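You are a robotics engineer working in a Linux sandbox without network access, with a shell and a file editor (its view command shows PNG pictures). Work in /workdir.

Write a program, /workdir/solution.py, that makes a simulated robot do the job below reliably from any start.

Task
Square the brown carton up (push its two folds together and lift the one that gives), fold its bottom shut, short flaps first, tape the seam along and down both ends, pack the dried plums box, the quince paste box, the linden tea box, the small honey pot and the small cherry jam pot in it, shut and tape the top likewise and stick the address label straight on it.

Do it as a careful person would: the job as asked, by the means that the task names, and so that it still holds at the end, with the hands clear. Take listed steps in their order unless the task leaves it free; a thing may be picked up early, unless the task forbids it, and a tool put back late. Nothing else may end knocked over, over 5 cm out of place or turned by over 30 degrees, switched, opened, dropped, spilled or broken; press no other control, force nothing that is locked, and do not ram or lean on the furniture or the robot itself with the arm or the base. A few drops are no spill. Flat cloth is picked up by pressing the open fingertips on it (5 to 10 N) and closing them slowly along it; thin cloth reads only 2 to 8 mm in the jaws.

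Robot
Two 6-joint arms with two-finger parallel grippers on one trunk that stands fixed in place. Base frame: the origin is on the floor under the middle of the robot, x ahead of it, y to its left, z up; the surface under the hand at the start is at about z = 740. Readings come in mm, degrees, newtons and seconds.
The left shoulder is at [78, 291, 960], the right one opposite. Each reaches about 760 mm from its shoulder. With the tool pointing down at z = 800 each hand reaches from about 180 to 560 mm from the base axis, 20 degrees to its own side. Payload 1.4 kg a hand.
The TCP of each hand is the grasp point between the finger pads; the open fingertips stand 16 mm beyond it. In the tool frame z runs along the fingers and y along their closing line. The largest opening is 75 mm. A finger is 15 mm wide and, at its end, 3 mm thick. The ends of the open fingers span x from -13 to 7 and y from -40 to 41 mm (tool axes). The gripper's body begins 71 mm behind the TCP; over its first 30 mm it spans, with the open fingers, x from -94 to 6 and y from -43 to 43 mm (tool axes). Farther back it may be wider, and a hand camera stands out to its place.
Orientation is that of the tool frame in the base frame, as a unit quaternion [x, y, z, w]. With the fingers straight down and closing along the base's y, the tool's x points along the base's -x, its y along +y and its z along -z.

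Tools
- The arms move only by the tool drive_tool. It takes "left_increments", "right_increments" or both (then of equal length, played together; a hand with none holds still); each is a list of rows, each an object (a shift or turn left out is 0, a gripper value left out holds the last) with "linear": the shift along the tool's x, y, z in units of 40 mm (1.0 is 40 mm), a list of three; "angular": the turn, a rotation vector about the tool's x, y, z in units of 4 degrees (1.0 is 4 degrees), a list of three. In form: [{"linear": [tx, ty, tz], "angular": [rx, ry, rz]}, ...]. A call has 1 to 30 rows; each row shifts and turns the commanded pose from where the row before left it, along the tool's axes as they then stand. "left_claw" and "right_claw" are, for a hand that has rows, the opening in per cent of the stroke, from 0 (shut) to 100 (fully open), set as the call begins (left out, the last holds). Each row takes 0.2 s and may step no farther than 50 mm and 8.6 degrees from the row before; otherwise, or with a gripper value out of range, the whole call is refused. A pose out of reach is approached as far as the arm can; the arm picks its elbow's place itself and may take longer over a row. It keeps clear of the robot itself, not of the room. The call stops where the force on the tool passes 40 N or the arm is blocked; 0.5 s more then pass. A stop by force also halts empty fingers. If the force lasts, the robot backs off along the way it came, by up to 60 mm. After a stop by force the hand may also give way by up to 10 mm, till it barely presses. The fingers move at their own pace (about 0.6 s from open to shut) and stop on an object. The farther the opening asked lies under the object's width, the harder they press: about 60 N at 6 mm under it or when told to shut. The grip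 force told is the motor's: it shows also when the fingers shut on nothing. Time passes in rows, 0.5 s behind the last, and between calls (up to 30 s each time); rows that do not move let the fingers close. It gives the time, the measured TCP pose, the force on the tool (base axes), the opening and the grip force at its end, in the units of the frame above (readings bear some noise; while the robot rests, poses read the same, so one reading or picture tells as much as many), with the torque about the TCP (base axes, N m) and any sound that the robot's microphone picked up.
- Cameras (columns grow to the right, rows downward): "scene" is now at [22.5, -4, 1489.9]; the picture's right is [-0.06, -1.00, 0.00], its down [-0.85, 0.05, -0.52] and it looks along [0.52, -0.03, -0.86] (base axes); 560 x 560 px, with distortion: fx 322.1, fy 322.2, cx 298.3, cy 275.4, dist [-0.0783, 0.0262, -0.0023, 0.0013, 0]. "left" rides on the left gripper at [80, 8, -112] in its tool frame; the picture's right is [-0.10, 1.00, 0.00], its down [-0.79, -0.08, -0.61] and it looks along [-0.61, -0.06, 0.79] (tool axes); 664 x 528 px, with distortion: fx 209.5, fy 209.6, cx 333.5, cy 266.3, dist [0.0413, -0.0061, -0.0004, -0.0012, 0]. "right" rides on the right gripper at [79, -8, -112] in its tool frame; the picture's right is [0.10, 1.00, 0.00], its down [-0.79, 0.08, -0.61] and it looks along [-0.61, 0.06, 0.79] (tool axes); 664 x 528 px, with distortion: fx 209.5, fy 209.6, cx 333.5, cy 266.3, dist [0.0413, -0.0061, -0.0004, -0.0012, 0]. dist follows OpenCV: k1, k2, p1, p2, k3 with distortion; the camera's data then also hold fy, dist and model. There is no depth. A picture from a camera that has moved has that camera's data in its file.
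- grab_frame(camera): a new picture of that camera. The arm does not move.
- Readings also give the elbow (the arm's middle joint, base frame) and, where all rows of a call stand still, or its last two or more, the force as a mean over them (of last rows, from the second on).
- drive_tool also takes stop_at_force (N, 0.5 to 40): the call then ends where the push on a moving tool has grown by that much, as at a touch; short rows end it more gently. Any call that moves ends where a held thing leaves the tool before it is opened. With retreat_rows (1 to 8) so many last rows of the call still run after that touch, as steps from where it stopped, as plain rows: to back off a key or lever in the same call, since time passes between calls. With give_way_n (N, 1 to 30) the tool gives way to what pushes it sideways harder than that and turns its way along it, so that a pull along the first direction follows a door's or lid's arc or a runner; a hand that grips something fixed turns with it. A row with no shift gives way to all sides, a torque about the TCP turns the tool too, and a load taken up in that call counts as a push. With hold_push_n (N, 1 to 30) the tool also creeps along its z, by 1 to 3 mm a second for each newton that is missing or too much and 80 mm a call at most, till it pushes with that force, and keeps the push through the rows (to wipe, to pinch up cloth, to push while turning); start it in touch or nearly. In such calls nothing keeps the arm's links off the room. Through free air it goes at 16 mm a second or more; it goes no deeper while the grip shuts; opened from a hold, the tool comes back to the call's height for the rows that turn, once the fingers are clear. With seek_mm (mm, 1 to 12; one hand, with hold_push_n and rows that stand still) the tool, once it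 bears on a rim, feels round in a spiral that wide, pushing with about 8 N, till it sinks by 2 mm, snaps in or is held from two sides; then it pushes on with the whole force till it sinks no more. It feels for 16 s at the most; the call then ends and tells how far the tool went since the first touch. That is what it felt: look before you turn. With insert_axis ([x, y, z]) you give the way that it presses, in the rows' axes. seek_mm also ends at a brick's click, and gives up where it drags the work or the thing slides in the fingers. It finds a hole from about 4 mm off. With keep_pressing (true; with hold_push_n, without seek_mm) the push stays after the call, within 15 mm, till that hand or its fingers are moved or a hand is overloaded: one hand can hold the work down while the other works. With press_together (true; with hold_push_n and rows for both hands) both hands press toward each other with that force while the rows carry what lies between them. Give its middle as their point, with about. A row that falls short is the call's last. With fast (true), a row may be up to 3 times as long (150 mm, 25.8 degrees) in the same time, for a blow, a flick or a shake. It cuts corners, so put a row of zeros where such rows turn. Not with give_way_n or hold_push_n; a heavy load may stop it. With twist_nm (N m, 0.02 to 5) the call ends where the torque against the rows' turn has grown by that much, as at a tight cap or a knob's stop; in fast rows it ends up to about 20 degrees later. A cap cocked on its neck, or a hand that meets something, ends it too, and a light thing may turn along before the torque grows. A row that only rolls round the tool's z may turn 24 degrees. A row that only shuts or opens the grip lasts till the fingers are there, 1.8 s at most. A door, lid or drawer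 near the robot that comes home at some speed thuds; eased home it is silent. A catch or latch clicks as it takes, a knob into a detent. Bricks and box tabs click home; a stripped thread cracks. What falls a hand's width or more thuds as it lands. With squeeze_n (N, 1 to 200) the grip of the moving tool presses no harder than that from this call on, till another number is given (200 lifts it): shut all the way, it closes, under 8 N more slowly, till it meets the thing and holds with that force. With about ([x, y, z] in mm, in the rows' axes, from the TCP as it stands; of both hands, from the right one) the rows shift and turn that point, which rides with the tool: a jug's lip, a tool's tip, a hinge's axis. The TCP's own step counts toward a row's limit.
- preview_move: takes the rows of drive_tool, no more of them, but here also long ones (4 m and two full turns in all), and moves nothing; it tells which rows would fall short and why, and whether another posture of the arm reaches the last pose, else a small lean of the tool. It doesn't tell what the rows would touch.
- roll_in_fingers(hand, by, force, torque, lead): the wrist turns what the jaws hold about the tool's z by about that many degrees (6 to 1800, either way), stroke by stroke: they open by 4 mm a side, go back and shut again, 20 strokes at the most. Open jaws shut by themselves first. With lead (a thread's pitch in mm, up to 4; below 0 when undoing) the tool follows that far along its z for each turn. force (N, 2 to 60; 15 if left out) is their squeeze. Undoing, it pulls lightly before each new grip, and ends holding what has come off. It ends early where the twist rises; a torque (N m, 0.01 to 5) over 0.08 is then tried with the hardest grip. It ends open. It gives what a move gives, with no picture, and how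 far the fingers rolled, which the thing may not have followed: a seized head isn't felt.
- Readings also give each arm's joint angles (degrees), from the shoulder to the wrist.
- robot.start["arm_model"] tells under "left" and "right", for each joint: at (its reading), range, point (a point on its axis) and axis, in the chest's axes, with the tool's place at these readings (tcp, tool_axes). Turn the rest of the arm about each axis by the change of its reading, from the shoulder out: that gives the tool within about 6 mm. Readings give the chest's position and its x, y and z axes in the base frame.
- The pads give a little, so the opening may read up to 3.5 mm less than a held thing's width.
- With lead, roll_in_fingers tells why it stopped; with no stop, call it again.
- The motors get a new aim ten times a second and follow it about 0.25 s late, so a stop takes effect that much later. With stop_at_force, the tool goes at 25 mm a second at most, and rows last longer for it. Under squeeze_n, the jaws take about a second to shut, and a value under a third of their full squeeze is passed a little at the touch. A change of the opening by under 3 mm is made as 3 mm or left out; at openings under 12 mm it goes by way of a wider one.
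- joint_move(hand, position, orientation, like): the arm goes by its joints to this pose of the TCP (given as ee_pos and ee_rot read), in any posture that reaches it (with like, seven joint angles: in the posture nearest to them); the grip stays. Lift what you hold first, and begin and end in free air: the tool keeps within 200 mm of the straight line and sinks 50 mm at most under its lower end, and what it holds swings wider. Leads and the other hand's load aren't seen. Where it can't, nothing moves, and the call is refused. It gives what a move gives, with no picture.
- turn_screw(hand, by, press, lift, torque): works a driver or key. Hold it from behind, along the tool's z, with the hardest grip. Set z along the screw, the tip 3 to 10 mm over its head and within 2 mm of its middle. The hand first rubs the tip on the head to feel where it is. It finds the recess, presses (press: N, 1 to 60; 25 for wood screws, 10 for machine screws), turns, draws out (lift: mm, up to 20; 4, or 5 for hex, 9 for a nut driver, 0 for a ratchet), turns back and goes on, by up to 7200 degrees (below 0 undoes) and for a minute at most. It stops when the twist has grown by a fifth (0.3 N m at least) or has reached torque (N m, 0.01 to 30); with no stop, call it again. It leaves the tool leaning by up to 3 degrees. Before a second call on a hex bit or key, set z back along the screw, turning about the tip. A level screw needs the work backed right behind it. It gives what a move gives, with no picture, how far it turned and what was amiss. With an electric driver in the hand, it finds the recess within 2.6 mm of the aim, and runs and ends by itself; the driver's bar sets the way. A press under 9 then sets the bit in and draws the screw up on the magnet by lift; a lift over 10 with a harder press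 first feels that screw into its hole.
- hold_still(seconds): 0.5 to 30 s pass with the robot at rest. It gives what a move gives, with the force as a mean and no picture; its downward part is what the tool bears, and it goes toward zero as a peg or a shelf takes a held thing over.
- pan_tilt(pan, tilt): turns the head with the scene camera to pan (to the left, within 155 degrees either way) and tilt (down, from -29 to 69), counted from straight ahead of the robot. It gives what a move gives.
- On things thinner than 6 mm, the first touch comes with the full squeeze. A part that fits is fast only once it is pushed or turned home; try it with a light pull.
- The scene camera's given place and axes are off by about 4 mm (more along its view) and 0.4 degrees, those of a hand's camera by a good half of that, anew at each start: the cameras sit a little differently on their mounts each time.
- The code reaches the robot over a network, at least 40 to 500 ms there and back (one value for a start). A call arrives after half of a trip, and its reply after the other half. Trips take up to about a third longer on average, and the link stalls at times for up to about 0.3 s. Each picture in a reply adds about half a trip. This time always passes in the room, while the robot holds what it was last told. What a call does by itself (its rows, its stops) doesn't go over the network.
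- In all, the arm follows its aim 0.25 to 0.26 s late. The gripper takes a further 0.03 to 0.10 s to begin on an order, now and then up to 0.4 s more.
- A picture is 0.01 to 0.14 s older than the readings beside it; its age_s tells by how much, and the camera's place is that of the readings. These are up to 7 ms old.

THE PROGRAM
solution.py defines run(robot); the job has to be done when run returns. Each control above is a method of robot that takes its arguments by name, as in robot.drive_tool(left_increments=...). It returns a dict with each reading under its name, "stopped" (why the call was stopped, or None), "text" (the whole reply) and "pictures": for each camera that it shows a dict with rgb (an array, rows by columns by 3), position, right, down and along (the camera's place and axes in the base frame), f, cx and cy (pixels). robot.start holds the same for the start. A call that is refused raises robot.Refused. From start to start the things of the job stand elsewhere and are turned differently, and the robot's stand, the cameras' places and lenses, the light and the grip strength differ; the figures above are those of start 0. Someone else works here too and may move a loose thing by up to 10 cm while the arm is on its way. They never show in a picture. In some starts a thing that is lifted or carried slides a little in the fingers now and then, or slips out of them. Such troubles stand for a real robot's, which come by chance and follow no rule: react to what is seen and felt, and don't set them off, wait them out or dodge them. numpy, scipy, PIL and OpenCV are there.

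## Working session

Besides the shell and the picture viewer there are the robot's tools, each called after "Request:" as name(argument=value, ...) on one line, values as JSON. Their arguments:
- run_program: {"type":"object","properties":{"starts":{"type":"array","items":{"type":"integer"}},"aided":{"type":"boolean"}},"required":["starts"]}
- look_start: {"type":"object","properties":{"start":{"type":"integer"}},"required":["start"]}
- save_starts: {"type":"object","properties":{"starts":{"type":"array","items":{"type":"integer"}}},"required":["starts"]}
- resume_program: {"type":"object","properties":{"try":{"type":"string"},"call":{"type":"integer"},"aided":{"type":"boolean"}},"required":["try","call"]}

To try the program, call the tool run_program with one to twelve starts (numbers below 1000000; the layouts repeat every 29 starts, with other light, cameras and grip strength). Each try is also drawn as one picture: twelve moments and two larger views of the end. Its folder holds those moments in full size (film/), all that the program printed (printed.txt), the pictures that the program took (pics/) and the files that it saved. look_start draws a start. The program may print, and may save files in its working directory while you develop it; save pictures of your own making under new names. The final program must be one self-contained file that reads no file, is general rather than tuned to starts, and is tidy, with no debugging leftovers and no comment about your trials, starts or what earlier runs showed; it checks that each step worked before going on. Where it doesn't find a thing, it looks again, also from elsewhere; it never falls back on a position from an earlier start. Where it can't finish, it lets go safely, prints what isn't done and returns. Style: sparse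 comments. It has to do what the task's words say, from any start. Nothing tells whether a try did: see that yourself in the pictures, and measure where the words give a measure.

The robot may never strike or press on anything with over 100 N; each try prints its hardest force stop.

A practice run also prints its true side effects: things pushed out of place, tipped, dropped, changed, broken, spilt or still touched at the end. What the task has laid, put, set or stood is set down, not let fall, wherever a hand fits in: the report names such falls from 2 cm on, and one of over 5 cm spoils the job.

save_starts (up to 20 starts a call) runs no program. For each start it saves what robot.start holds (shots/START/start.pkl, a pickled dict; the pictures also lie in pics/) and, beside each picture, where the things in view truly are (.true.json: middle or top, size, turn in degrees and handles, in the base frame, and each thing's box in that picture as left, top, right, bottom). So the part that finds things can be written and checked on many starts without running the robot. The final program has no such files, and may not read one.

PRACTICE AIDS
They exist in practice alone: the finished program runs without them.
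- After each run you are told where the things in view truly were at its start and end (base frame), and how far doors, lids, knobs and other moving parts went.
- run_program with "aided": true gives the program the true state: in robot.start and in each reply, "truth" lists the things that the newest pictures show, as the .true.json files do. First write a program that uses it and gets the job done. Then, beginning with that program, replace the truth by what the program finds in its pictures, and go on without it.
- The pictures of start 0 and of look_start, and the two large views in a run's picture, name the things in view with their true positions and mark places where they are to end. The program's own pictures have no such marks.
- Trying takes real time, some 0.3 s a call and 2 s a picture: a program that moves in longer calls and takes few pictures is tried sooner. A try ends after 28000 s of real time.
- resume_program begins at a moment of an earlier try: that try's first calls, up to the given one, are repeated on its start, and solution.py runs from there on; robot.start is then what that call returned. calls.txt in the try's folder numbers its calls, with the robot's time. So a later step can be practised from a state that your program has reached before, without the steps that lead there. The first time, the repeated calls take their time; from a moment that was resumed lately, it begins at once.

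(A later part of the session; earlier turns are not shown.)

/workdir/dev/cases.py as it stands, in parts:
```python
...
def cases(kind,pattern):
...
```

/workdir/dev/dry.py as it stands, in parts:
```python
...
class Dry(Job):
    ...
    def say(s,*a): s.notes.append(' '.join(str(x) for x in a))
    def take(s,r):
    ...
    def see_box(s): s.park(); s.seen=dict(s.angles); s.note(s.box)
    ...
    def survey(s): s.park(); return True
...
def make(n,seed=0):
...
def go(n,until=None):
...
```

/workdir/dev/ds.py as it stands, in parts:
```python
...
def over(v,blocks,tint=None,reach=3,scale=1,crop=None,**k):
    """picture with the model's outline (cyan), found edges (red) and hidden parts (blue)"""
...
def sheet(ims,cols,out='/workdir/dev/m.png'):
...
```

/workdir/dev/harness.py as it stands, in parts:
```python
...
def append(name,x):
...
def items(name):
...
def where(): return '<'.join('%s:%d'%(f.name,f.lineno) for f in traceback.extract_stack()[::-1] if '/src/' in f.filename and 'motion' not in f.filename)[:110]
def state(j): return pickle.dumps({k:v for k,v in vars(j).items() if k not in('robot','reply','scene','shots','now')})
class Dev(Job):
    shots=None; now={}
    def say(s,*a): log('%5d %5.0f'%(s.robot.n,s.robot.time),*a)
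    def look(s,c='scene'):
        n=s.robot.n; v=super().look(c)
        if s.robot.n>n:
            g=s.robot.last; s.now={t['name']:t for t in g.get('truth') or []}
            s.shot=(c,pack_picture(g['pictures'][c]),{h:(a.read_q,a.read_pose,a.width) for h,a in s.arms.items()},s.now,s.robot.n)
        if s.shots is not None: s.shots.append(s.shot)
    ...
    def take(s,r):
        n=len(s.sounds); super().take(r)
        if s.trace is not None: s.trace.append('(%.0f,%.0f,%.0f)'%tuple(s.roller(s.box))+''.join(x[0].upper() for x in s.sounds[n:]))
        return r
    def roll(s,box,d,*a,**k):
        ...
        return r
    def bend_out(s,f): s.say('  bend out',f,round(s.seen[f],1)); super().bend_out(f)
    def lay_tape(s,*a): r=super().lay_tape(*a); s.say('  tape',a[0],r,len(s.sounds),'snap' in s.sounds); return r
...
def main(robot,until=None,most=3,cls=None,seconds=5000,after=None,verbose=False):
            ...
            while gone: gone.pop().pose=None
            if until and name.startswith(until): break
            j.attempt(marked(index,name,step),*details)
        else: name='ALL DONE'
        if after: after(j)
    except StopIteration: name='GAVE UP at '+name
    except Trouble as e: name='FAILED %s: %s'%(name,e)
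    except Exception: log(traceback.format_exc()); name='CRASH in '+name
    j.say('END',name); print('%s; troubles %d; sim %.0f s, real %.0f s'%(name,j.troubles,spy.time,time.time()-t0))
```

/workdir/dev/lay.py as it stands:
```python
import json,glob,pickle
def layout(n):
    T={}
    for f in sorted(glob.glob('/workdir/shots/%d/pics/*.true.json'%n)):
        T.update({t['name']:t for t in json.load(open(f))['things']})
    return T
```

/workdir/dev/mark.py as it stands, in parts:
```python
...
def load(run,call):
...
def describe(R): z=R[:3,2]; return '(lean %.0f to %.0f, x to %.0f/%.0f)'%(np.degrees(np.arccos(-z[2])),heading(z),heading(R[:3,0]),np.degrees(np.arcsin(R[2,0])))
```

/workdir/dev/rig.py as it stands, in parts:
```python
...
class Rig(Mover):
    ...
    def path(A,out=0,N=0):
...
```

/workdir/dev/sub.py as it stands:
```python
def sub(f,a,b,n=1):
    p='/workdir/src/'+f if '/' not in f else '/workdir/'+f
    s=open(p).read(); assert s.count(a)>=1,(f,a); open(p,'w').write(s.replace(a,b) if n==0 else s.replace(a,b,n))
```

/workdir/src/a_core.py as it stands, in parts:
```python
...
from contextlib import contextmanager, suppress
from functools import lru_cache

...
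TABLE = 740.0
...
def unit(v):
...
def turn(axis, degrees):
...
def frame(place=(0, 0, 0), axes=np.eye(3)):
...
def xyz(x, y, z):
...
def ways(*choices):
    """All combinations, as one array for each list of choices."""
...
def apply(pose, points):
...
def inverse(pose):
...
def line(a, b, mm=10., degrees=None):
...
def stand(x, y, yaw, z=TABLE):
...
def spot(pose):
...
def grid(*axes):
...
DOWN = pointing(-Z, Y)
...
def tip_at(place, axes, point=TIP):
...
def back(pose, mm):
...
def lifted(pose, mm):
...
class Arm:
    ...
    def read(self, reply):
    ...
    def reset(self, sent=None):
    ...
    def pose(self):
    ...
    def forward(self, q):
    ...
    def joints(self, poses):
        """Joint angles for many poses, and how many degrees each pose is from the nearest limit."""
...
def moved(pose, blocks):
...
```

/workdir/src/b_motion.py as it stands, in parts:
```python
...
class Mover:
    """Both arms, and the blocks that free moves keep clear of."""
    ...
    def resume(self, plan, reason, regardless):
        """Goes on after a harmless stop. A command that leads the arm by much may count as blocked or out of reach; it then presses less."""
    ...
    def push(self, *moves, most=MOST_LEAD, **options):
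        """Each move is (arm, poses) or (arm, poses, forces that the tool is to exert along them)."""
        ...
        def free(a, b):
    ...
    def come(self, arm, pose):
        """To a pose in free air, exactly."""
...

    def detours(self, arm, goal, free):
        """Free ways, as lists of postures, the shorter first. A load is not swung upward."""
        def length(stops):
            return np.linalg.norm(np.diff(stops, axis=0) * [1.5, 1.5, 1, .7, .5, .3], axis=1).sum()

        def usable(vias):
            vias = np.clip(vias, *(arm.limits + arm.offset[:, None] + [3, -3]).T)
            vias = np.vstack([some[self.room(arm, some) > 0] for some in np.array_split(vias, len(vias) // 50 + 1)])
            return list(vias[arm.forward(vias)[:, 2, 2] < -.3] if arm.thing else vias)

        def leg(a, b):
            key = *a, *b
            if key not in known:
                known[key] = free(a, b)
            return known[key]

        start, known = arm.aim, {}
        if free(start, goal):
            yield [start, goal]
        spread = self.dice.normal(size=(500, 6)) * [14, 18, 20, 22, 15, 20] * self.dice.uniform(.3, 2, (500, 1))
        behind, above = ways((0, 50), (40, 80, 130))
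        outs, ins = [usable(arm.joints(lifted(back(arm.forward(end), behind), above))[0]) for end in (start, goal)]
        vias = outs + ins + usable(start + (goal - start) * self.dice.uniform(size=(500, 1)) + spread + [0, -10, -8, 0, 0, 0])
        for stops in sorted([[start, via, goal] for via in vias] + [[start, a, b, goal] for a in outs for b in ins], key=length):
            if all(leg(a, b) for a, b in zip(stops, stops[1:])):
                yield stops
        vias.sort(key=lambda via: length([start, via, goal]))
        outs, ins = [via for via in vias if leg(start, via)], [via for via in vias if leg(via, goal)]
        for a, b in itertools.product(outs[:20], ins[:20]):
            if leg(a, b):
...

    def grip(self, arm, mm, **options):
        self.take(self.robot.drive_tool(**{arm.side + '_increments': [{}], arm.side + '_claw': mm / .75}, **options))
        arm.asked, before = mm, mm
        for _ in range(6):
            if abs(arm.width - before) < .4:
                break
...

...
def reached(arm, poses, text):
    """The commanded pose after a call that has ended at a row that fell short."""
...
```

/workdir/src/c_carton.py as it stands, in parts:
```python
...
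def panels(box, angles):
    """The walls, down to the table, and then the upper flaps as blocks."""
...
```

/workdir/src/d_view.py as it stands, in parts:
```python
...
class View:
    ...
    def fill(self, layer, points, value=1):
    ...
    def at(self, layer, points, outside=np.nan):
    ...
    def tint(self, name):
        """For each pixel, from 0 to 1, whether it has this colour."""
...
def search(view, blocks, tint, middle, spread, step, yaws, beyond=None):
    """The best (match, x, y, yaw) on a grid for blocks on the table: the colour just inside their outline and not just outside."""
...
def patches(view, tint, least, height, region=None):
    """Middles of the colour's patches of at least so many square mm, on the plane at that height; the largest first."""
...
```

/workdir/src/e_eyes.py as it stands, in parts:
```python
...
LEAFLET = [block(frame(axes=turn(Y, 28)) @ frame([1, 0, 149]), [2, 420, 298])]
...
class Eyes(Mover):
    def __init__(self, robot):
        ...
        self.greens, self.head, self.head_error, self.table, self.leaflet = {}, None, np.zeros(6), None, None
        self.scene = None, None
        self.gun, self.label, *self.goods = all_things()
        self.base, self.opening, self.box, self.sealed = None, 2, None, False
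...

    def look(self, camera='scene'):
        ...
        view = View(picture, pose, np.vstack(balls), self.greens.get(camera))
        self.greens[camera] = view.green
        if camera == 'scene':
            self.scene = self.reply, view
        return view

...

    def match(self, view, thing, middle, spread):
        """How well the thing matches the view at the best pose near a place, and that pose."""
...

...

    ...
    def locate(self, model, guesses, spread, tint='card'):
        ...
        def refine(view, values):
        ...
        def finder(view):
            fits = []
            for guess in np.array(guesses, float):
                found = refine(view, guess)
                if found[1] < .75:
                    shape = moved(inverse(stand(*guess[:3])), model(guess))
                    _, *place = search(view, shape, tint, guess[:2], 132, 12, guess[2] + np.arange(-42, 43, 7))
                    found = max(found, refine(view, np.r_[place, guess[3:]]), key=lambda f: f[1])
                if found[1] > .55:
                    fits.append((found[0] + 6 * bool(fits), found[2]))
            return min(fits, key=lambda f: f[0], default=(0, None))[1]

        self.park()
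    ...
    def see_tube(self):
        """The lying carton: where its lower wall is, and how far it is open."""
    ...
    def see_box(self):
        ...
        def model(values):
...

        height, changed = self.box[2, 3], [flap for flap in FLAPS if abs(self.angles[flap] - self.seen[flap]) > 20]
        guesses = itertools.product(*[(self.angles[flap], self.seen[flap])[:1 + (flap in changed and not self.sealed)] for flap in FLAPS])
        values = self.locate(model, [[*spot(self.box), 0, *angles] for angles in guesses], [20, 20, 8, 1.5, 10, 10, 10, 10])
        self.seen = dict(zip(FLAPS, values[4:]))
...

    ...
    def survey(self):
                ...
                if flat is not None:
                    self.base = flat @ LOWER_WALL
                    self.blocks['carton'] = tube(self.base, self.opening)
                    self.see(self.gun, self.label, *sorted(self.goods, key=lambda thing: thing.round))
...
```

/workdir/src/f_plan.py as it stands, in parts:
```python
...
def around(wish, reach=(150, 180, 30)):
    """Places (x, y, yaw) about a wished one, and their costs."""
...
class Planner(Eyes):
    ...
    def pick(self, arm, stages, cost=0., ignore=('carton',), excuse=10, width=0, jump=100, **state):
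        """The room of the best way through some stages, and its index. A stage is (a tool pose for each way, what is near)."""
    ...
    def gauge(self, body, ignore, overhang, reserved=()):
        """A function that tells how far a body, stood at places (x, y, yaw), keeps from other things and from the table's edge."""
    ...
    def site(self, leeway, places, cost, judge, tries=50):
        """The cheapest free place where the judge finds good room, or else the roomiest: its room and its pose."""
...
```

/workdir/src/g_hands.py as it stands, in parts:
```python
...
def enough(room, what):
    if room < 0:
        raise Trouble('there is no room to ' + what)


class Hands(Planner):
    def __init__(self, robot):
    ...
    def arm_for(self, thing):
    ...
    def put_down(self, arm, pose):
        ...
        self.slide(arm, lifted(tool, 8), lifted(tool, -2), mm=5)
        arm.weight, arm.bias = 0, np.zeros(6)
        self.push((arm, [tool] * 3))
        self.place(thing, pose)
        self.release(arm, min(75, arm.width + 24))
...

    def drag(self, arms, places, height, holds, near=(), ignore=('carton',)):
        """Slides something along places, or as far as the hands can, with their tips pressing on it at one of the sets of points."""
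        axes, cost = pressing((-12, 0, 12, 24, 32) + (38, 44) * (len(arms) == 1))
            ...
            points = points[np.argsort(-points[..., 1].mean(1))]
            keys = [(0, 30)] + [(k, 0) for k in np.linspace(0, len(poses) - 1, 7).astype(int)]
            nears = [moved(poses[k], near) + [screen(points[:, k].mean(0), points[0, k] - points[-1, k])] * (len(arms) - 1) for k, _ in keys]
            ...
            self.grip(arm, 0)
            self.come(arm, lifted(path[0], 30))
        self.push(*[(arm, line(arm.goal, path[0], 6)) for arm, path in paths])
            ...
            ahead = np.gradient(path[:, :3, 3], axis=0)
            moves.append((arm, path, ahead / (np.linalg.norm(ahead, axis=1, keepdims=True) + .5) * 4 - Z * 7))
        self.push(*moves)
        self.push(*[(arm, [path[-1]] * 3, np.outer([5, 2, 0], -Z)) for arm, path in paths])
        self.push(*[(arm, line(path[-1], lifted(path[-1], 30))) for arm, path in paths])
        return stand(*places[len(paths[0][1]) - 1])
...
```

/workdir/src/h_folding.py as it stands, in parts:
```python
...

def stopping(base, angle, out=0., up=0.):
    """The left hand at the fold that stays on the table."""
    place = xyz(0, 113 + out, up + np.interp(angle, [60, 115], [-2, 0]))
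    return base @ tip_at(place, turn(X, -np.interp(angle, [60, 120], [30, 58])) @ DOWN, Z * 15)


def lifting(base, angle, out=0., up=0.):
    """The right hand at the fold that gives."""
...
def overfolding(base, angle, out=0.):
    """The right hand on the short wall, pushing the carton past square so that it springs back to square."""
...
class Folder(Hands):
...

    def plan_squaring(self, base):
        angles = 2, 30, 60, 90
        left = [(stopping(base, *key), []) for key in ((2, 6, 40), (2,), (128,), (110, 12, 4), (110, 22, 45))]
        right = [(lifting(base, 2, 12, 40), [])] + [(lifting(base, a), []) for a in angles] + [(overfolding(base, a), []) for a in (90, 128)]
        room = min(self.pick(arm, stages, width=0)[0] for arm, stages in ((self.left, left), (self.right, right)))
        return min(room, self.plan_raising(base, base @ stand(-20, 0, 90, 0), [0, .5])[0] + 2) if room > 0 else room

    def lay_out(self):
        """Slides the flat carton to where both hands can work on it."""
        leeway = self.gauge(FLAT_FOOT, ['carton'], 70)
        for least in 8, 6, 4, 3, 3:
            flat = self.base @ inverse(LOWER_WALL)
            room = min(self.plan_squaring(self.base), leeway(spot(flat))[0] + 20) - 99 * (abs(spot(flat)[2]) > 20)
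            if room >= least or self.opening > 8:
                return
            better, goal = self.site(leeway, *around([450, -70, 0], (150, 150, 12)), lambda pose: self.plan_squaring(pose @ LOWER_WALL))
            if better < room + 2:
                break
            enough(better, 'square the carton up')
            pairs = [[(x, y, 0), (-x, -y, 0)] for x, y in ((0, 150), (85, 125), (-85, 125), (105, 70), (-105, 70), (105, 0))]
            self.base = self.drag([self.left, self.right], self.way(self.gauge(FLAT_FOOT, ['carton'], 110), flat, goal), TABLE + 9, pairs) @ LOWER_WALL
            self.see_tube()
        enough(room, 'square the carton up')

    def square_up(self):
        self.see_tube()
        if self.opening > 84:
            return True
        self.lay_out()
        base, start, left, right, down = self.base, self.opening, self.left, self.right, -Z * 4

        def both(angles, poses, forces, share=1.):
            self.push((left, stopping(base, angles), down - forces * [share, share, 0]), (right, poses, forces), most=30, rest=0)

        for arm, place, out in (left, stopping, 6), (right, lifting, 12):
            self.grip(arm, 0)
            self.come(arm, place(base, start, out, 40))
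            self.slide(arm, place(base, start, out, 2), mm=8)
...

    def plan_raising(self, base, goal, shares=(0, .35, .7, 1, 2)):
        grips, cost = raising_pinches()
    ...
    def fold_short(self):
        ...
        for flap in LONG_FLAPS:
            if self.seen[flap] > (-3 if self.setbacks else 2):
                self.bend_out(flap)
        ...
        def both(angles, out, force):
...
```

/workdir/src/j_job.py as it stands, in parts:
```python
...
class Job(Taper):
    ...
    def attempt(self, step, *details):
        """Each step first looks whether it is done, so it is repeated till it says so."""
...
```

View /workdir/dev/m.png

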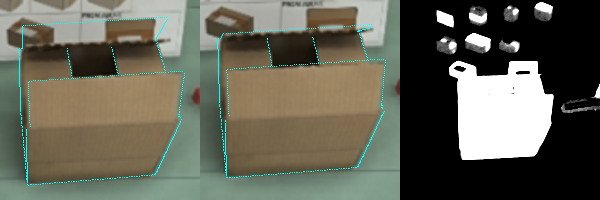

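```bash
cd /workdir; cat > /tmp/e2.py <<'EOF'
import sys; sys.path.insert(0,'/workdir/dev')
from sub import sub
sub('h_folding.py','if self.seen[flap] > (-3 if self.setbacks else 2):','if self.seen[flap] + flap[1] * 1.5 > (-3 if self.setbacks else 2.5):')
# leaflet drawings
sub('e_eyes.py','        self.scene = None, None\n','        self.scene, self.drawings = (None, None), []\n')
sub('e_eyes.py','''        self.greens[camera] = view.green
''','''        self.greens[camera] = view.green
        for points in self.drawings if camera == 'scene' else ():
            view.fill(view.clear, points, 0)
''')
sub('e_eyes.py','''    def match(self, view, thing''','''    def find_drawings(self, view):
        """The leaflet's brown drawings would be taken for card."""
        spots = apply(self.leaflet @ LEAFLET[0][0], grid(0, np.arange(-220, 221, 3), np.arange(-140, 160, 3)))
        parts, count = ndimage.label(ndimage.binary_dilation(view.at(view.tint('card'), spots, 0) > .3, iterations=2))
        self.drawings = [spots[parts == i + 1] for i in range(count)]

    def match(self, view, thing''')
sub('e_eyes.py','''                    self.base = flat @ LOWER_WALL
''','''                    self.find_drawings(views[0])
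                    self.base = flat @ LOWER_WALL
''')
# locate
sub('e_eyes.py','''            fits = []
            for guess in np.array(guesses, float):
                found = refine(view, guess)
                if found[1] < .75:
                    shape = moved(inverse(stand(*guess[:3])), model(guess))
                    _, *place = search(view, shape, tint, guess[:2], 132, 12, guess[2] + np.arange(-42, 43, 7))
                    found = max(found, refine(view, np.r_[place, guess[3:]]), key=lambda f: f[1])
                if found[1] > .55:
                    fits.append((found[0] + 6 * bool(fits), found[2]))
            return min(fits, key=lambda f: f[0], default=(0, None))[1]
''','''            for middle, turns in [(guesses[0][:2], 42)] + [(patch[1], 91) for patch in patches(view, tint, 15000, TABLE + 40)[:1]]:
                fits = []
                for guess in np.array(guesses, float):
                    found = refine(view, guess)
                    if found[1] < .75:
                        shape = moved(inverse(stand(*guess[:3])), model(guess))
                        _, *place = search(view, shape, tint, np.array(middle), 132, 12, guess[2] + np.arange(-turns, turns + 1, 7))
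                        found = max(found, refine(view, np.r_[place, guess[3:]]), key=lambda f: f[1])
                    if found[1] > .55:
                        fits.append((found[0] + 6 * bool(fits), found[2]))
                if fits:
                    return min(fits, key=lambda f: f[0])[1]
''')
sub('e_eyes.py','''        guesses = itertools.product(*[(self.angles[flap]''','''        guesses = itertools.product(*[(self.angles[flap]''')
# squaring
sub('h_folding.py','''def stopping(base, angle, out=0., up=0.):
    """The left hand at the fold that stays on the table."""
    place = xyz(0, 113 + out, up + np.interp(angle, [60, 115], [-2, 0]))
    return base @ tip_at(place, turn(X, -np.interp(angle, [60, 120], [30, 58])) @ DOWN, Z * 15)
''','''def stopping(base, tilt, angle, out=0., up=0.):
    """The left hand at the fold that stays on the table."""
    place = xyz(0, 113 + out, up + np.interp(angle, [60, 115], [-2, 0]))
    return base @ tip_at(place, turn(X, -np.interp(angle, [60, 120], [30, 58])) @ DOWN @ turn(Y, tilt), xyz(np.sign(tilt) * -5, 0, 15))
''')
old=open('/workdir/src/h_folding.py').read()
a=old.index('    def plan_squaring('); b=old.index('        def both(angles, poses, forces, share')
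new='''    def plan_squaring(self, base):
        angles, tilts = (2, 30, 60, 90), np.array([0, -12, -24, 12])
        left = [(stopping(base, tilts, *key), []) for key in ((2, 6, 40), (2,), (128,), (110, 12, 4), (110, 22, 45))]
        right = [(lifting(base, 2, 12, 40), [])] + [(lifting(base, a), []) for a in angles] + [(overfolding(base, a), []) for a in (90, 128)]
        room, way = self.pick(self.left, left, np.abs(tilts) * .3)
        room = min(room, self.pick(self.right, right)[0])
        return min(room, self.plan_raising(base, base @ stand(-20, 0, 90, 0), [0, .5])[0] + 2) if room > 0 else room, tilts[way]

    def lay_out(self):
        """Slides the flat carton to where both hands can work on it, and gives the left hand's tilt there."""
        leeway = self.gauge(FLAT_FOOT, ['carton'], 70)
        for least in 8, 5, 3, 2, 2, -999:
            flat, (room, tilt) = self.base @ inverse(LOWER_WALL), self.plan_squaring(self.base)
            fit = min(room, leeway(spot(flat))[0] + 20) - 99 * (abs(spot(flat)[2]) > 20)
            if fit >= least or self.opening > 50 or self.opening > 8 and room > 1:
                break
            better, goal = self.site(leeway, *around([450, -70, 0], (150, 150, 12)), lambda pose: self.plan_squaring(pose @ LOWER_WALL)[0])
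            if better < max(fit + 2, 0):
                break
            pairs = [[(x, y, 0), (-x, -y, 0)] for x, y in ((0, 150), (85, 125), (-85, 125), (105, 70), (-105, 70), (105, 0))]
            places, above = self.way(self.gauge(FLAT_FOOT, ['carton'], 110), flat, goal), 25 + 150 * np.sin(np.radians(self.opening))
            self.base = self.drag([self.left, self.right], places, TABLE + 9, pairs, pull=2.5, above=above) @ LOWER_WALL
            self.see_tube()
        enough(room, 'square the carton up')
        return tilt

    def square_up(self):
        self.see_tube()
        if self.opening > 84:
            return True
        tilt = self.lay_out()
        base, start, left, right, down = self.base, self.opening, self.left, self.right, -Z * 4
        stop, lift = partial(stopping, base, tilt), partial(lifting, base)

'''
s=old[:a]+new+old[b:]
a=s.index('        def both(angles, poses, forces, share'); b=s.index('    def plan_raising')
body=s[a:b].replace('stopping(base, ','stop(').replace('lifting(base, ','lift(').replace('(left, stopping, 6), (right, lifting, 12)','(left, stop, 6), (right, lift, 12)').replace('place(base, ','place(')
open('/workdir/src/h_folding.py','w').write(s[:a]+body+s[b:])
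sub('a_core.py','from functools import lru_cache','from functools import lru_cache, partial')
# drag
sub('g_hands.py',"near=(), ignore=('carton',)):\n        \"\"\"Slides","near=(), ignore=('carton',), pull=4., above=30.):\n        \"\"\"Slides")
sub('g_hands.py','keys = [(0, 30)] +','keys = [(0, above)] +')
sub('g_hands.py','self.come(arm, lifted(path[0], 30))','self.come(arm, lifted(path[0], above))')
sub('g_hands.py','+ .5) * 4 - Z * 7))','+ .5) * pull - Z * 7))')
sub('g_hands.py','line(path[-1], lifted(path[-1], 30))','line(path[-1], lifted(path[-1], above))')
sub('g_hands.py','''        if room < 0:
            return False
        holds = [[(x, 0, 0)] for x in (0, 12, -12)]
        self.place(thing, self.drag([self.arm_for(thing)], np.linspace(here, spot(goal), 16), TABLE + thing.size[2], holds, ignore=[thing.name]))
''','''        if room < 0 or np.allclose(spot(goal)[:2], here[:2]):
            return False
        step = (spot(goal) - here) * [1, 1, 0]
        places, holds = np.linspace(here, here + step + unit(step) * 10, 16), [[(x, 0, 0)] for x in (0, 12, -12)]
        self.place(thing, self.drag([self.arm_for(thing)], places, TABLE + thing.size[2], holds, ignore=[thing.name]))
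''')
sub('g_hands.py','''        arm.weight, arm.bias = 0, np.zeros(6)
        self.push((arm, [tool] * 3))
''','''        if thing is self.gun:
            self.grip(arm, 0, squeeze_n=8)      # so that it can turn in the fingers and lie flat
        arm.weight, arm.bias = 0, np.zeros(6)
        self.push((arm, [tool] * 3), regardless=True)
''')
sub('b_motion.py','''        arm.asked, before = mm, mm
''','''        for each in self.arms.values() if self.reply['stopped'] else ():
            each.reset()
        arm.asked, before = mm, mm
''')
EOF
python3 /tmp/e2.py; sed -n '/def square_up/,/def plan_raising/p' src/h_folding.py; grep -n "stopping\|plan_squaring\|pinches" src/*.py dev/*.py | grep -v "^src/h_fold" | cut -c1-140
```

```text
    def square_up(self):
        self.see_tube()
        if self.opening > 84:
            return True
        tilt = self.lay_out()
        base, start, left, right, down = self.base, self.opening, self.left, self.right, -Z * 4
        stop, lift = partial(stopping, base, tilt), partial(lifting, base)

        def both(angles, poses, forces, share=1.):
            self.push((left, stop(angles), down - forces * [share, share, 0]), (right, poses, forces), most=30, rest=0)

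        for arm, place, out in (left, stop, 6), (right, lift, 12):
            self.grip(arm, 0)
            self.come(arm, place(start, out, 40))
            self.slide(arm, place(start, out, 2), mm=8)
            self.settle(arm, times=2)
        self.push((left, [stop(start, 6)] * 3, np.outer([.4, .7, 1], down)))
        closing = np.linspace(1, 0, 6)[1:]
        self.push((left, stop(start, closing * 6), down), (right, lift(start, closing * 12)))
        angles = np.full(10, start)
        both(angles, lift(angles), np.outer(np.linspace(.1, 1, 10), squeezing(base, start)))
        angles = np.r_[3:11, 11:31:1.5, 32:91:2]
        angles = angles[angles >= start]
        both(angles, lift(angles), squeezing(base, angles))
        poses = line(right.goal, overfolding(base, 90), 5, 4)
        both(np.full(len(poses), 90), poses, np.tile(base[:3, 1] * 3.3, (len(poses), 1)))
        angles = np.arange(92, 129, 2)
        forces = (turn(X, -angles) @ xyz(0, np.interp(angles, [92, 128], [0, 2.5]), np.interp(angles, [90, 175], [3.3, 5.5]))[..., None])[..., 0]
        both(angles, overfolding(base, angles), forces @ base[:3, :3].T, .7)
        self.wait(CREASE_TIME)
        self.opening, angles = 92, np.arange(126, 79, -3)
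        self.push((left, stop(np.maximum(angles, 110), np.linspace(0, 12, len(angles)), 4)), (right, overfolding(base, angles, 3)))
        self.blocks['carton'] = tube(base, self.opening)
        self.push(*[(arm, line(arm.goal, frame(base[:3, 1] * out + Z * 40) @ arm.goal)) for arm, out in ((left, 10), (right, -30))])

    def plan_raising(self, base, goal, shares=(0, .35, .7, 1, 2)):
src/g_hands.py:22:def end_pinches():
src/g_hands.py:28:def pinches(angles):
src/g_hands.py:32:    return np.r_[tops, end_pinches()] if min(angles[flap] for flap in SHORT_FLAPS) > 55 else tops
src/g_hands.py:198:        grips, best = pinches(self.angles), (-99,)
src/j_job.py:126:        pinches = tip_at(np.zeros(3), turn(Z, slant) @ pointing(X, Z) @ turn(Z, flip))
src/j_job.py:127:        grips = frame(xyz(13 - LABEL_HALF - 7 * np.abs(np.sin(np.radians(slant))), 0, 75), turn(Y, dip)) @ pinches
src/j_job.py:133:        self.ready(lambda box: self.plan_label(box, pinches[way]), [450, -60, 120], (150, 180, 48))
src/j_job.py:142:        self.label_pinch = pinches[way]
```

```bash
cd /workdir; export OMP_NUM_THREADS=1 OPENBLAS_NUM_THREADS=1; time timeout 560 python3 dev/dry.py 4 11 19 20 21 22 12 13 2>&1 | cut -c1-260
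```

```text
11: ok sim 1546s cpu 50s calls 471
  square the carton up                      139s cpu    3s  ! drag right self -1; drag [ 405. -100.   12.]; drag [ 450. -160.   12.]
4: ok sim 1475s cpu 72s calls 447
  stick the label on                        163s cpu   16s  drag [450. -30. 120.]; r=5; ! take_label left address label -0; label [-0. 33.]
21: ok sim 1499s cpu 72s calls 455
  stick the label on                        155s cpu    3s  drag [435.  15. 108.]; r=15; ! take_label left address label 1; label [  0. -33.]
13: FAIL sim 647s cpu 76s calls 203
  tape the bottom                           195s cpu   53s  carry [ 445. -195.  132.]; r=6; put [ 260. -355.  -70.]; TROUBLE no free way for the right hand [('tape_up', 199), ('put_down', 52), ('put_down', 112), ('come', 130), ('travel', 123)]
real	4m28.471s
user	8m28.346s
sys	0m0.450s
```

```bash
cd /workdir; export OMP_NUM_THREADS=1 OPENBLAS_NUM_THREADS=1; cat > /tmp/t3.py <<'EOF'
import sys; sys.path[:0]=['/workdir/src','/workdir/dev']
from mark import *
j=go(13,'tape the bottom')
import b_motion
T=Mover.travel
def travel(s,arm,goal,pace=6):
    try: return T(s,arm,goal,pace)
    except Trouble:
        pickle.dump(({k:v for k,v in vars(s).items() if k not in('robot','reply','scene')},goal),open('/tmp/stuck.pkl','wb'))
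        print(arm.aim,goal,arm.goal[:3,3],describe(arm.goal),arm.forward(goal)[:3,3],describe(arm.forward(goal)),s.room(arm,[arm.aim,goal]),spot(s.box),{k:spot(t.pose) for k,t in [(t.name,t) for t in s.goods]}); raise
Mover.travel=travel
try: j.attempt(j.tape_up,[490,-135,132])
except StopIteration: pass
print(j.notes)
EOF
timeout 400 python3 /tmp/t3.py
```

```text
[ 83.2   0.4 132.3 -11.7 150.5 -31.4] [   9.8    2.8  159.3   12.7  116.5 -101.4] [255.1  18.8 999.9] (lean 75 to 19, x to -80/-30) [ 268.5 -378.5  807. ] (lean 27 to -70, x to -70/27) [-1.4 20. ] [ 445. -195.  132.] {'dried plums box': array([440., 500.,   0.]), 'linden tea box': array([305.2, 419.9, 169.9]), 'honey pot': array([ 461.5, -406.3,    0.3]), 'cherry jam pot': array([ 455., -485.,   90.]), 'quince paste box': array([290., 515., 180.])}
['r=13', 'carry [ 445. -195.  132.]', 'r=6', 'r=6', 'put [ 260. -355.  -70.]', "TROUBLE no free way for the right hand [('tape_up', 199), ('put_down', 52), ('put_down', 112), ('come', 130), ('travel', 7), ('travel', 123)]"]
```

```bash
cd /workdir; export OMP_NUM_THREADS=1 OPENBLAS_NUM_THREADS=1; cat > /tmp/e3.py <<'EOF'
old=open('/workdir/src/b_motion.py').read()
a=old.index('    def detours(self'); b=old.index('    def grip(self')
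new='''    def detours(self, arm, goal, free):
        """Free ways, as lists of postures, the shorter first. Those that swing a load upward come last."""
        def length(stops):
            return np.linalg.norm(np.diff(stops, axis=0) * [1.5, 1.5, 1, .7, .5, .3], axis=1).sum()

        def usable(vias):
            vias = np.clip(vias, *(arm.limits + arm.offset[:, None] + [3, -3]).T)
            return [via for some in np.array_split(vias, len(vias) // 50 + 1) for via in some[self.room(arm, some) > 0]]

        def leg(a, b):
            if (*a, *b) not in known:
                known[(*a, *b)] = free(a, b)
            return known[(*a, *b)]

        start, known = arm.aim, {}
        if free(start, goal):
            yield [start, goal]
        spread = self.dice.normal(size=(500, 6)) * [14, 18, 20, 22, 15, 20] * self.dice.uniform(.3, 2, (500, 1))
        behind, above = ways((0, 50), (40, 80, 130))
        outs, ins = [usable(arm.joints(lifted(back(arm.forward(end), behind), above))[0]) for end in (start, goal)]
        every = outs + ins + usable(start + (goal - start) * self.dice.uniform(size=(500, 1)) + spread + [0, -10, -8, 0, 0, 0])
        for steepest in (-.3, .2, 1) if arm.thing else (1,):
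            vias = sorted((via for via in every if arm.forward(via)[2, 2] <= steepest), key=lambda via: length([start, via, goal]))
            routes = sorted([[start, via, goal] for via in vias] + [[start, a, b, goal] for a in outs for b in ins], key=length)
            yield from (stops for stops in routes if all(map(leg, stops, stops[1:])))
            pairs = itertools.product([via for via in vias if leg(start, via)][:20], [via for via in vias if leg(via, goal)][:20])
            yield from ([start, a, b, goal] for a, b in pairs if leg(a, b))

'''
open('/workdir/src/b_motion.py','w').write(old[:a]+new+old[b:])
EOF
python3 /tmp/e3.py; cat > /tmp/t4.py <<'EOF'
import sys; sys.path[:0]=['/workdir/src','/workdir/dev']
from mark import *
j=make(13); st,goal=pickle.load(open('/tmp/stuck.pkl','rb')); vars(j).update(st); j.notes=[]
D=j.drive
def drive(paths,*a,**k):
    for arm,p in paths.items():
        for q in p[::max(1,len(p)//8)]: print(q,arm.forward(q)[:3,3],describe(arm.forward(q)))
    return D(paths,*a,**k)
j.drive=drive; t=time.time(); j.travel(j.right,goal); print(time.time()-t)
EOF
timeout 300 python3 /tmp/t4.py
```

```text
[ 83.2  -1.6 127.8  -5.1 150.5 -31.4] [ 255.5   21.8 1025.8] (lean 75 to 19, x to -80/-30)
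[ 78.8  -6.7 120.3  11.3 148.2 -35.5] [ 276.3   -4.7 1070.2] (lean 72 to 16, x to -82/-23)
[ 65.7  -9.7 124.8  21.3 141.5 -47.8] [ 323.2  -83.4 1040.5] (lean 63 to 4, x to -87/-2)
[ 52.5 -12.8 129.3  31.4 134.8 -60.1] [ 342.9 -168.5 1010.2] (lean 53 to -9, x to -88/15)
[ 39.4 -15.8 133.8  41.4 128.1 -72.4] [ 333.8 -251.   979.5] (lean 43 to -27, x to -84/26)
[ 26.2 -18.8 138.4  51.4 121.4 -84.7] [ 297.6 -321.5  949.9] (lean 33 to -49, x to -75/30)
[ 16.4 -17.4 143.9  51.6 116.9 -94.1] [ 267.9 -358.3  912.1] (lean 27 to -70, x to -70/27)
[ 13.1  -7.3 151.6  32.2 116.7 -97.7] [ 276.9 -366.4  855.6] (lean 27 to -70, x to -70/27)
[   9.8    2.8  159.3   12.7  116.5 -101.4] [ 268.5 -378.5  807. ] (lean 27 to -70, x to -70/27)
1.2993409633636475
```

```bash
cd /workdir; for r in runs/09[357]_start*; do grep -B6 -A4 "not where it was" $r/log.txt | grep -E "  see |not where" | cut -c1-100 | sed "s|^|${r#runs/} |"; done | cut -c1-120
```

```text
093_start13    90   159   see honey pot [ 462.5 -410.4   -0. ] err [-1.5  1.6  0. ]
093_start13    90   159   see cherry jam pot [ 346.6 -467.6   -0.2] err [-2.4  2.4  0. ]
093_start13    93   166   see quince paste box [293.2 311.5 139.3] err [-0.8  1.5  0.3]
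093_start13    99   178 TROUBLE Trouble('the quince paste box is not where it was') confirm:214<reach:54<take_up
093_start13   110   194   see quince paste box [293.3 311.5 139.4] err [-0.7  1.5  0.4]
093_start23   153   214   see honey pot [ 379.6 -617.8    0.1] err [-4.4 -0.8  0. ]
093_start23   155   215   see cherry jam pot [ 635.1 -112.7   -0. ] err [-1.9 -1.7  0. ]
093_start23   163   226 TROUBLE Trouble('the cherry jam pot is not where it was') confirm:214<reach:54<take_up:8
093_start23   175   239   see cherry jam pot [ 635.1 -112.6   -0.1] err [-1.9 -1.6  0. ]
093_start25    95   164   see honey pot [ 281.2 -414.9    0. ] err [-1.8 -0.9  0. ]
093_start25    97   166   see quince paste box [325.4 405.9 155.3] err [-6.6 -0.1  1.3]
093_start25    99   168   see linden tea box [401.5 266.9 138.1] err [-5.5  0.9  0.1]
093_start25   106   179 TROUBLE Trouble('the linden tea box is not where it was') confirm:214<reach:54<take_up:8
093_start25   117   195   see linden tea box [386.9 317.4 136.1] err [-6.1  0.4  0.1]
093_start3   127   191   see cherry jam pot [ 336.3 -525.3   -0.5] err [-1.7  0.7  0. ]
093_start3   129   192   see linden tea box [401.4 542.6  59.8] err [ 0.4  0.6 -0.2]
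093_start3   131   194   see quince paste box [619.6 396.  107. ] err [ 0.6  1.  -1. ]
093_start3   140   205 TROUBLE Trouble('the quince paste box is not where it was') confirm:214<reach:54<take_up
093_start3   159   225   see quince paste box [560.7 395.9 107.6] err [-4.3 -1.1  0.6]
093_start3   219   304   see quince paste box [576.6 430.7  73.7] err [ 9.6 13.7 -9.3]
093_start3   230   317 TROUBLE Trouble('the quince paste box is not where it was') confirm:214<reach:54<take_up
093_start3   241   329   see quince paste box [575.3 430.7  76. ] err [ 8.3 13.7 -7. ]
093_start3   269   365   see quince paste box [589.1 427.9  64.1] err [ 11.1  13.9 -11.9]
093_start3   279   377 TROUBLE Trouble('the quince paste box is not where it was') confirm:214<reach:54<take_up
093_start3   290   388   see quince paste box [589.1 428.2  64.3] err [ 11.1  14.2 -11.7]
097_start11   120   182   see quince paste box [369.7 448.3  67.2] err [ 1.7  2.3 -0.8]
097_start11   122   183   see dried plums box [468.5 408.4 171.8] err [ 0.5  1.4 -0.2]
097_start11   124   185   see cherry jam pot [ 594.2 -525.7   -0.3] err [-3.8  0.3  0. ]
097_start11   130   193 TROUBLE Trouble('the cherry jam pot is not where it was') confirm:217<reach:55<take_up:8
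097_start11   140   204   see cherry jam pot [ 502.4 -557.3    0.9] err [-3.6 -0.3  0. ]
097_start16   220   308   see cherry jam pot [ 404.5 -538.2   -0.2] err [-0.5  1.8  0. ]
097_start16   222   309   see quince paste box [470.6 440.   36.6] err [-0.4  2.  -0.4]
097_start16   229   318 TROUBLE Trouble('the quince paste box is not where it was') confirm:217<reach:55<take_up
097_start16   239   326   see quince paste box [517.  469.2  35.4] err [ 0.   2.2 -0.6]
097_start6   239   351   see linden tea box [690.6 184.1 124. ] err [-1.4  1.1 -1. ]
097_start6   254   382   see linden tea box [678.  120.4 121.8] err [-1.   0.4 -1.2]
097_start6   260   394 TROUBLE Trouble('the linden tea box is not where it was') confirm:217<reach:55<take_up:8
097_start6   271   408   see linden tea box [677.6 120.6 121.6] err [-1.4  0.6 -1.4]
097_start9   194   316   see honey pot [ 438.  -514.5   -0.1] err [-2.  -0.5  0. ]
097_start9   196   317   see linden tea box [502.6 377.4 154.2] err [ 0.6 -1.6 -0.8]
097_start9   198   319   see tape gun [ 419.  -323.4    4.5] err None
097_start9   208   334 TROUBLE Trouble('the tape gun is not where it was') confirm:217<reach:55<take_up:87<carr
097_start9   218   345   see tape gun [ 419.  -323.3    4.5] err Nonegrep: runs/095_start28/log.txt: No such file or directory
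```

```bash
cd /workdir; export OMP_NUM_THREADS=1 OPENBLAS_NUM_THREADS=1; cat > /tmp/e4.py <<'EOF'
import sys; sys.path.insert(0,'/workdir/dev')
from sub import sub
sub('dev/harness.py','''        n=len(s.sounds); super().take(r)
''','''        n=len(s.sounds); super().take(r)
        TRACE.append((s.robot.n,r['time'],where(),{h:(a.aim,a.lead,a.q,a.width,a.pose[:3,3],a.goal[:3,3],r[h+'_ft_force']) for h,a in s.arms.items()}))
''')
sub('dev/harness.py','class Dev(Job):','TRACE=[]\nclass Dev(Job):')
sub('dev/harness.py',"    j.say('END',name);","    pickle.dump(TRACE,open('trace.pkl','wb')); j.say('END',name);")
sub('dev/harness.py',"    def bend_out(s,f):","    def lay_out(s): t=super().lay_out(); s.say('  squaring room, tilt',*s.plan_squaring(s.base)); return t\n    def resume(s,plan,reason,r): s.say('  resume',reason[:50],where()); return super().resume(plan,reason,r)\n    def bend_out(s,f):")
EOF
python3 /tmp/e4.py; cat > solution.py <<'EOF'
import sys; sys.path[:0]=['/workdir/src','/workdir/dev']
from harness import *
def run(robot): main(robot,most=6,seconds=3300)
EOF
cat > /tmp/t5.py <<'EOF'
import sys; sys.path[:0]=['/workdir/src','/workdir/dev']
from cases import *
ims=[]
for name,j,args in cases('survey','097_start9'):
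    j.outlooks=lambda *a,**k:np.zeros((9,6))+np.arange(9)[:,None]
    try: j.survey()
    except Out: print('out')
    D=j.drawings; print(len(D))
for name,j,args in cases('box','097_start9'):
    if int(name.split('/')[1]) in (439,460,535,537,574):
        j.drawings=D; j.see_box(); ims.append(over(j.view,panels(j.box,j.angles),crop=300)); print(name,spot(j.box),np.array(list(j.seen.values())))
sheet(ims,5)
print(reached(j.left,[frame([0,0,k*10.]) for k in range(7)],"left hand out of reach, approached as far as the arm can: row 2 (row 2: the arm would meet the other arm; short by 4.0 mm and 4.0 degrees)")[:3,3])
EOF
timeout 400 python3 /tmp/t5.py; timeout 170 python3 dev/dry.py 6 8 -u "fold a long" | cut -c1-200
```

```text
out
0
097s9/439 [ 477.9 -102.7   94.8] [86.2 87.6 25.8 16.3]
097s9/460 [ 478.3 -126.2   91.8] [86.3 88.  25.4 14.5]
097s9/535 [ 485.6 -196.3   79.8] [86.  86.8 25.2 25.2]
097s9/537 [ 485.6 -196.4   79.3] [86.  87.2 24.4 37.4]
097s9/574 [ 438.9 -104.1  139.2] [89.3 88.1 43.9 45.1]
[ 0.  0. 16.]
```

View /workdir/dev/m.png

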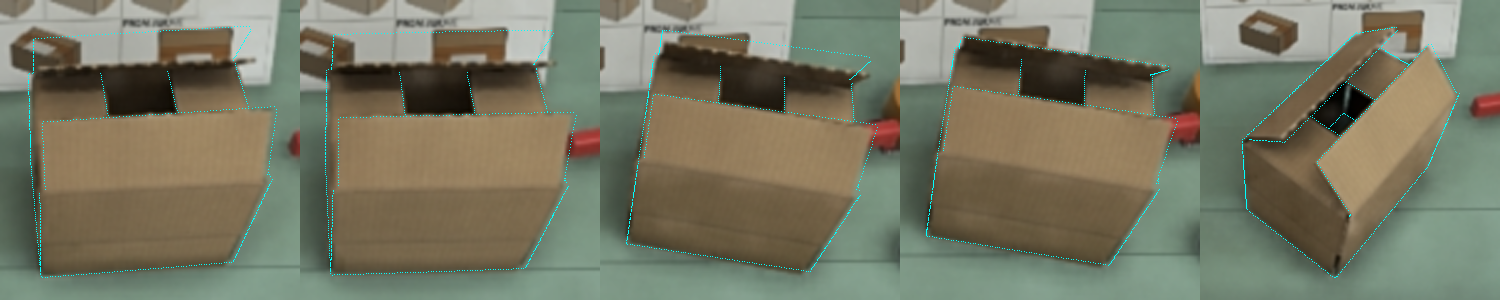

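```bash
cd /workdir; export OMP_NUM_THREADS=1 OPENBLAS_NUM_THREADS=1; cat > /tmp/e5.py <<'EOF'
import sys; sys.path.insert(0,'/workdir/dev')
from sub import sub
sub('e_eyes.py','''        height, changed = self.box[2, 3], [flap for flap in FLAPS if abs(self.angles[flap] - self.seen[flap]) > 20]
        guesses = itertools.product(*[(self.angles[flap], self.seen[flap])[:1 + (flap in changed and not self.sealed)] for flap in FLAPS])
''','''        def likely(flap):
            meant, others = self.angles[flap], [self.seen[flap]] + [38] * int(flap in LONG_FLAPS and self.angles[flap] > 8)
            return [meant] + [angle for angle in others if abs(angle - meant) > 11 and not self.sealed]

        height, guesses = self.box[2, 3], itertools.product(*map(likely, FLAPS))
''')
EOF
python3 /tmp/e5.py; cat > /tmp/t5.py <<'EOF'
import sys; sys.path[:0]=['/workdir/src','/workdir/dev']
from cases import *
ims=[]
for name,j,args in cases('see','097_start9'):
    v=j.look(); j.find_drawings(v); D=j.drawings; print(name,len(D)); break
for name,j,args in cases('box','097_start9'):
    if int(name.split('/')[1]) in (439,460,535,537,574):
        j.drawings=D; t=time.time(); j.see_box(); ims.append(over(j.view,panels(j.box,j.angles),crop=300)); print(name,spot(j.box),np.array(list(j.seen.values())),time.time()-t)
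sheet(ims,5)
EOF
timeout 400 python3 /tmp/t5.py
```

```text
097s9/94 9
097s9/439 [ 477.9 -102.7   94.8] [86.2 87.9 25.7 39.9] 0.2887699604034424
097s9/460 [ 478.3 -126.1   91.5] [86.3 88.6 25.3 39.6] 0.48262763023376465
097s9/535 [ 485.5 -196.4   79.4] [86.  87.3 24.6 37.6] 0.5022366046905518
097s9/537 [ 485.5 -196.4   79.4] [86.  87.2 24.5 37.6] 0.5032787322998047
097s9/574 [ 439.1 -104.2  139.3] [89.6 88.3 44.2 45.5] 0.5980994701385498
```

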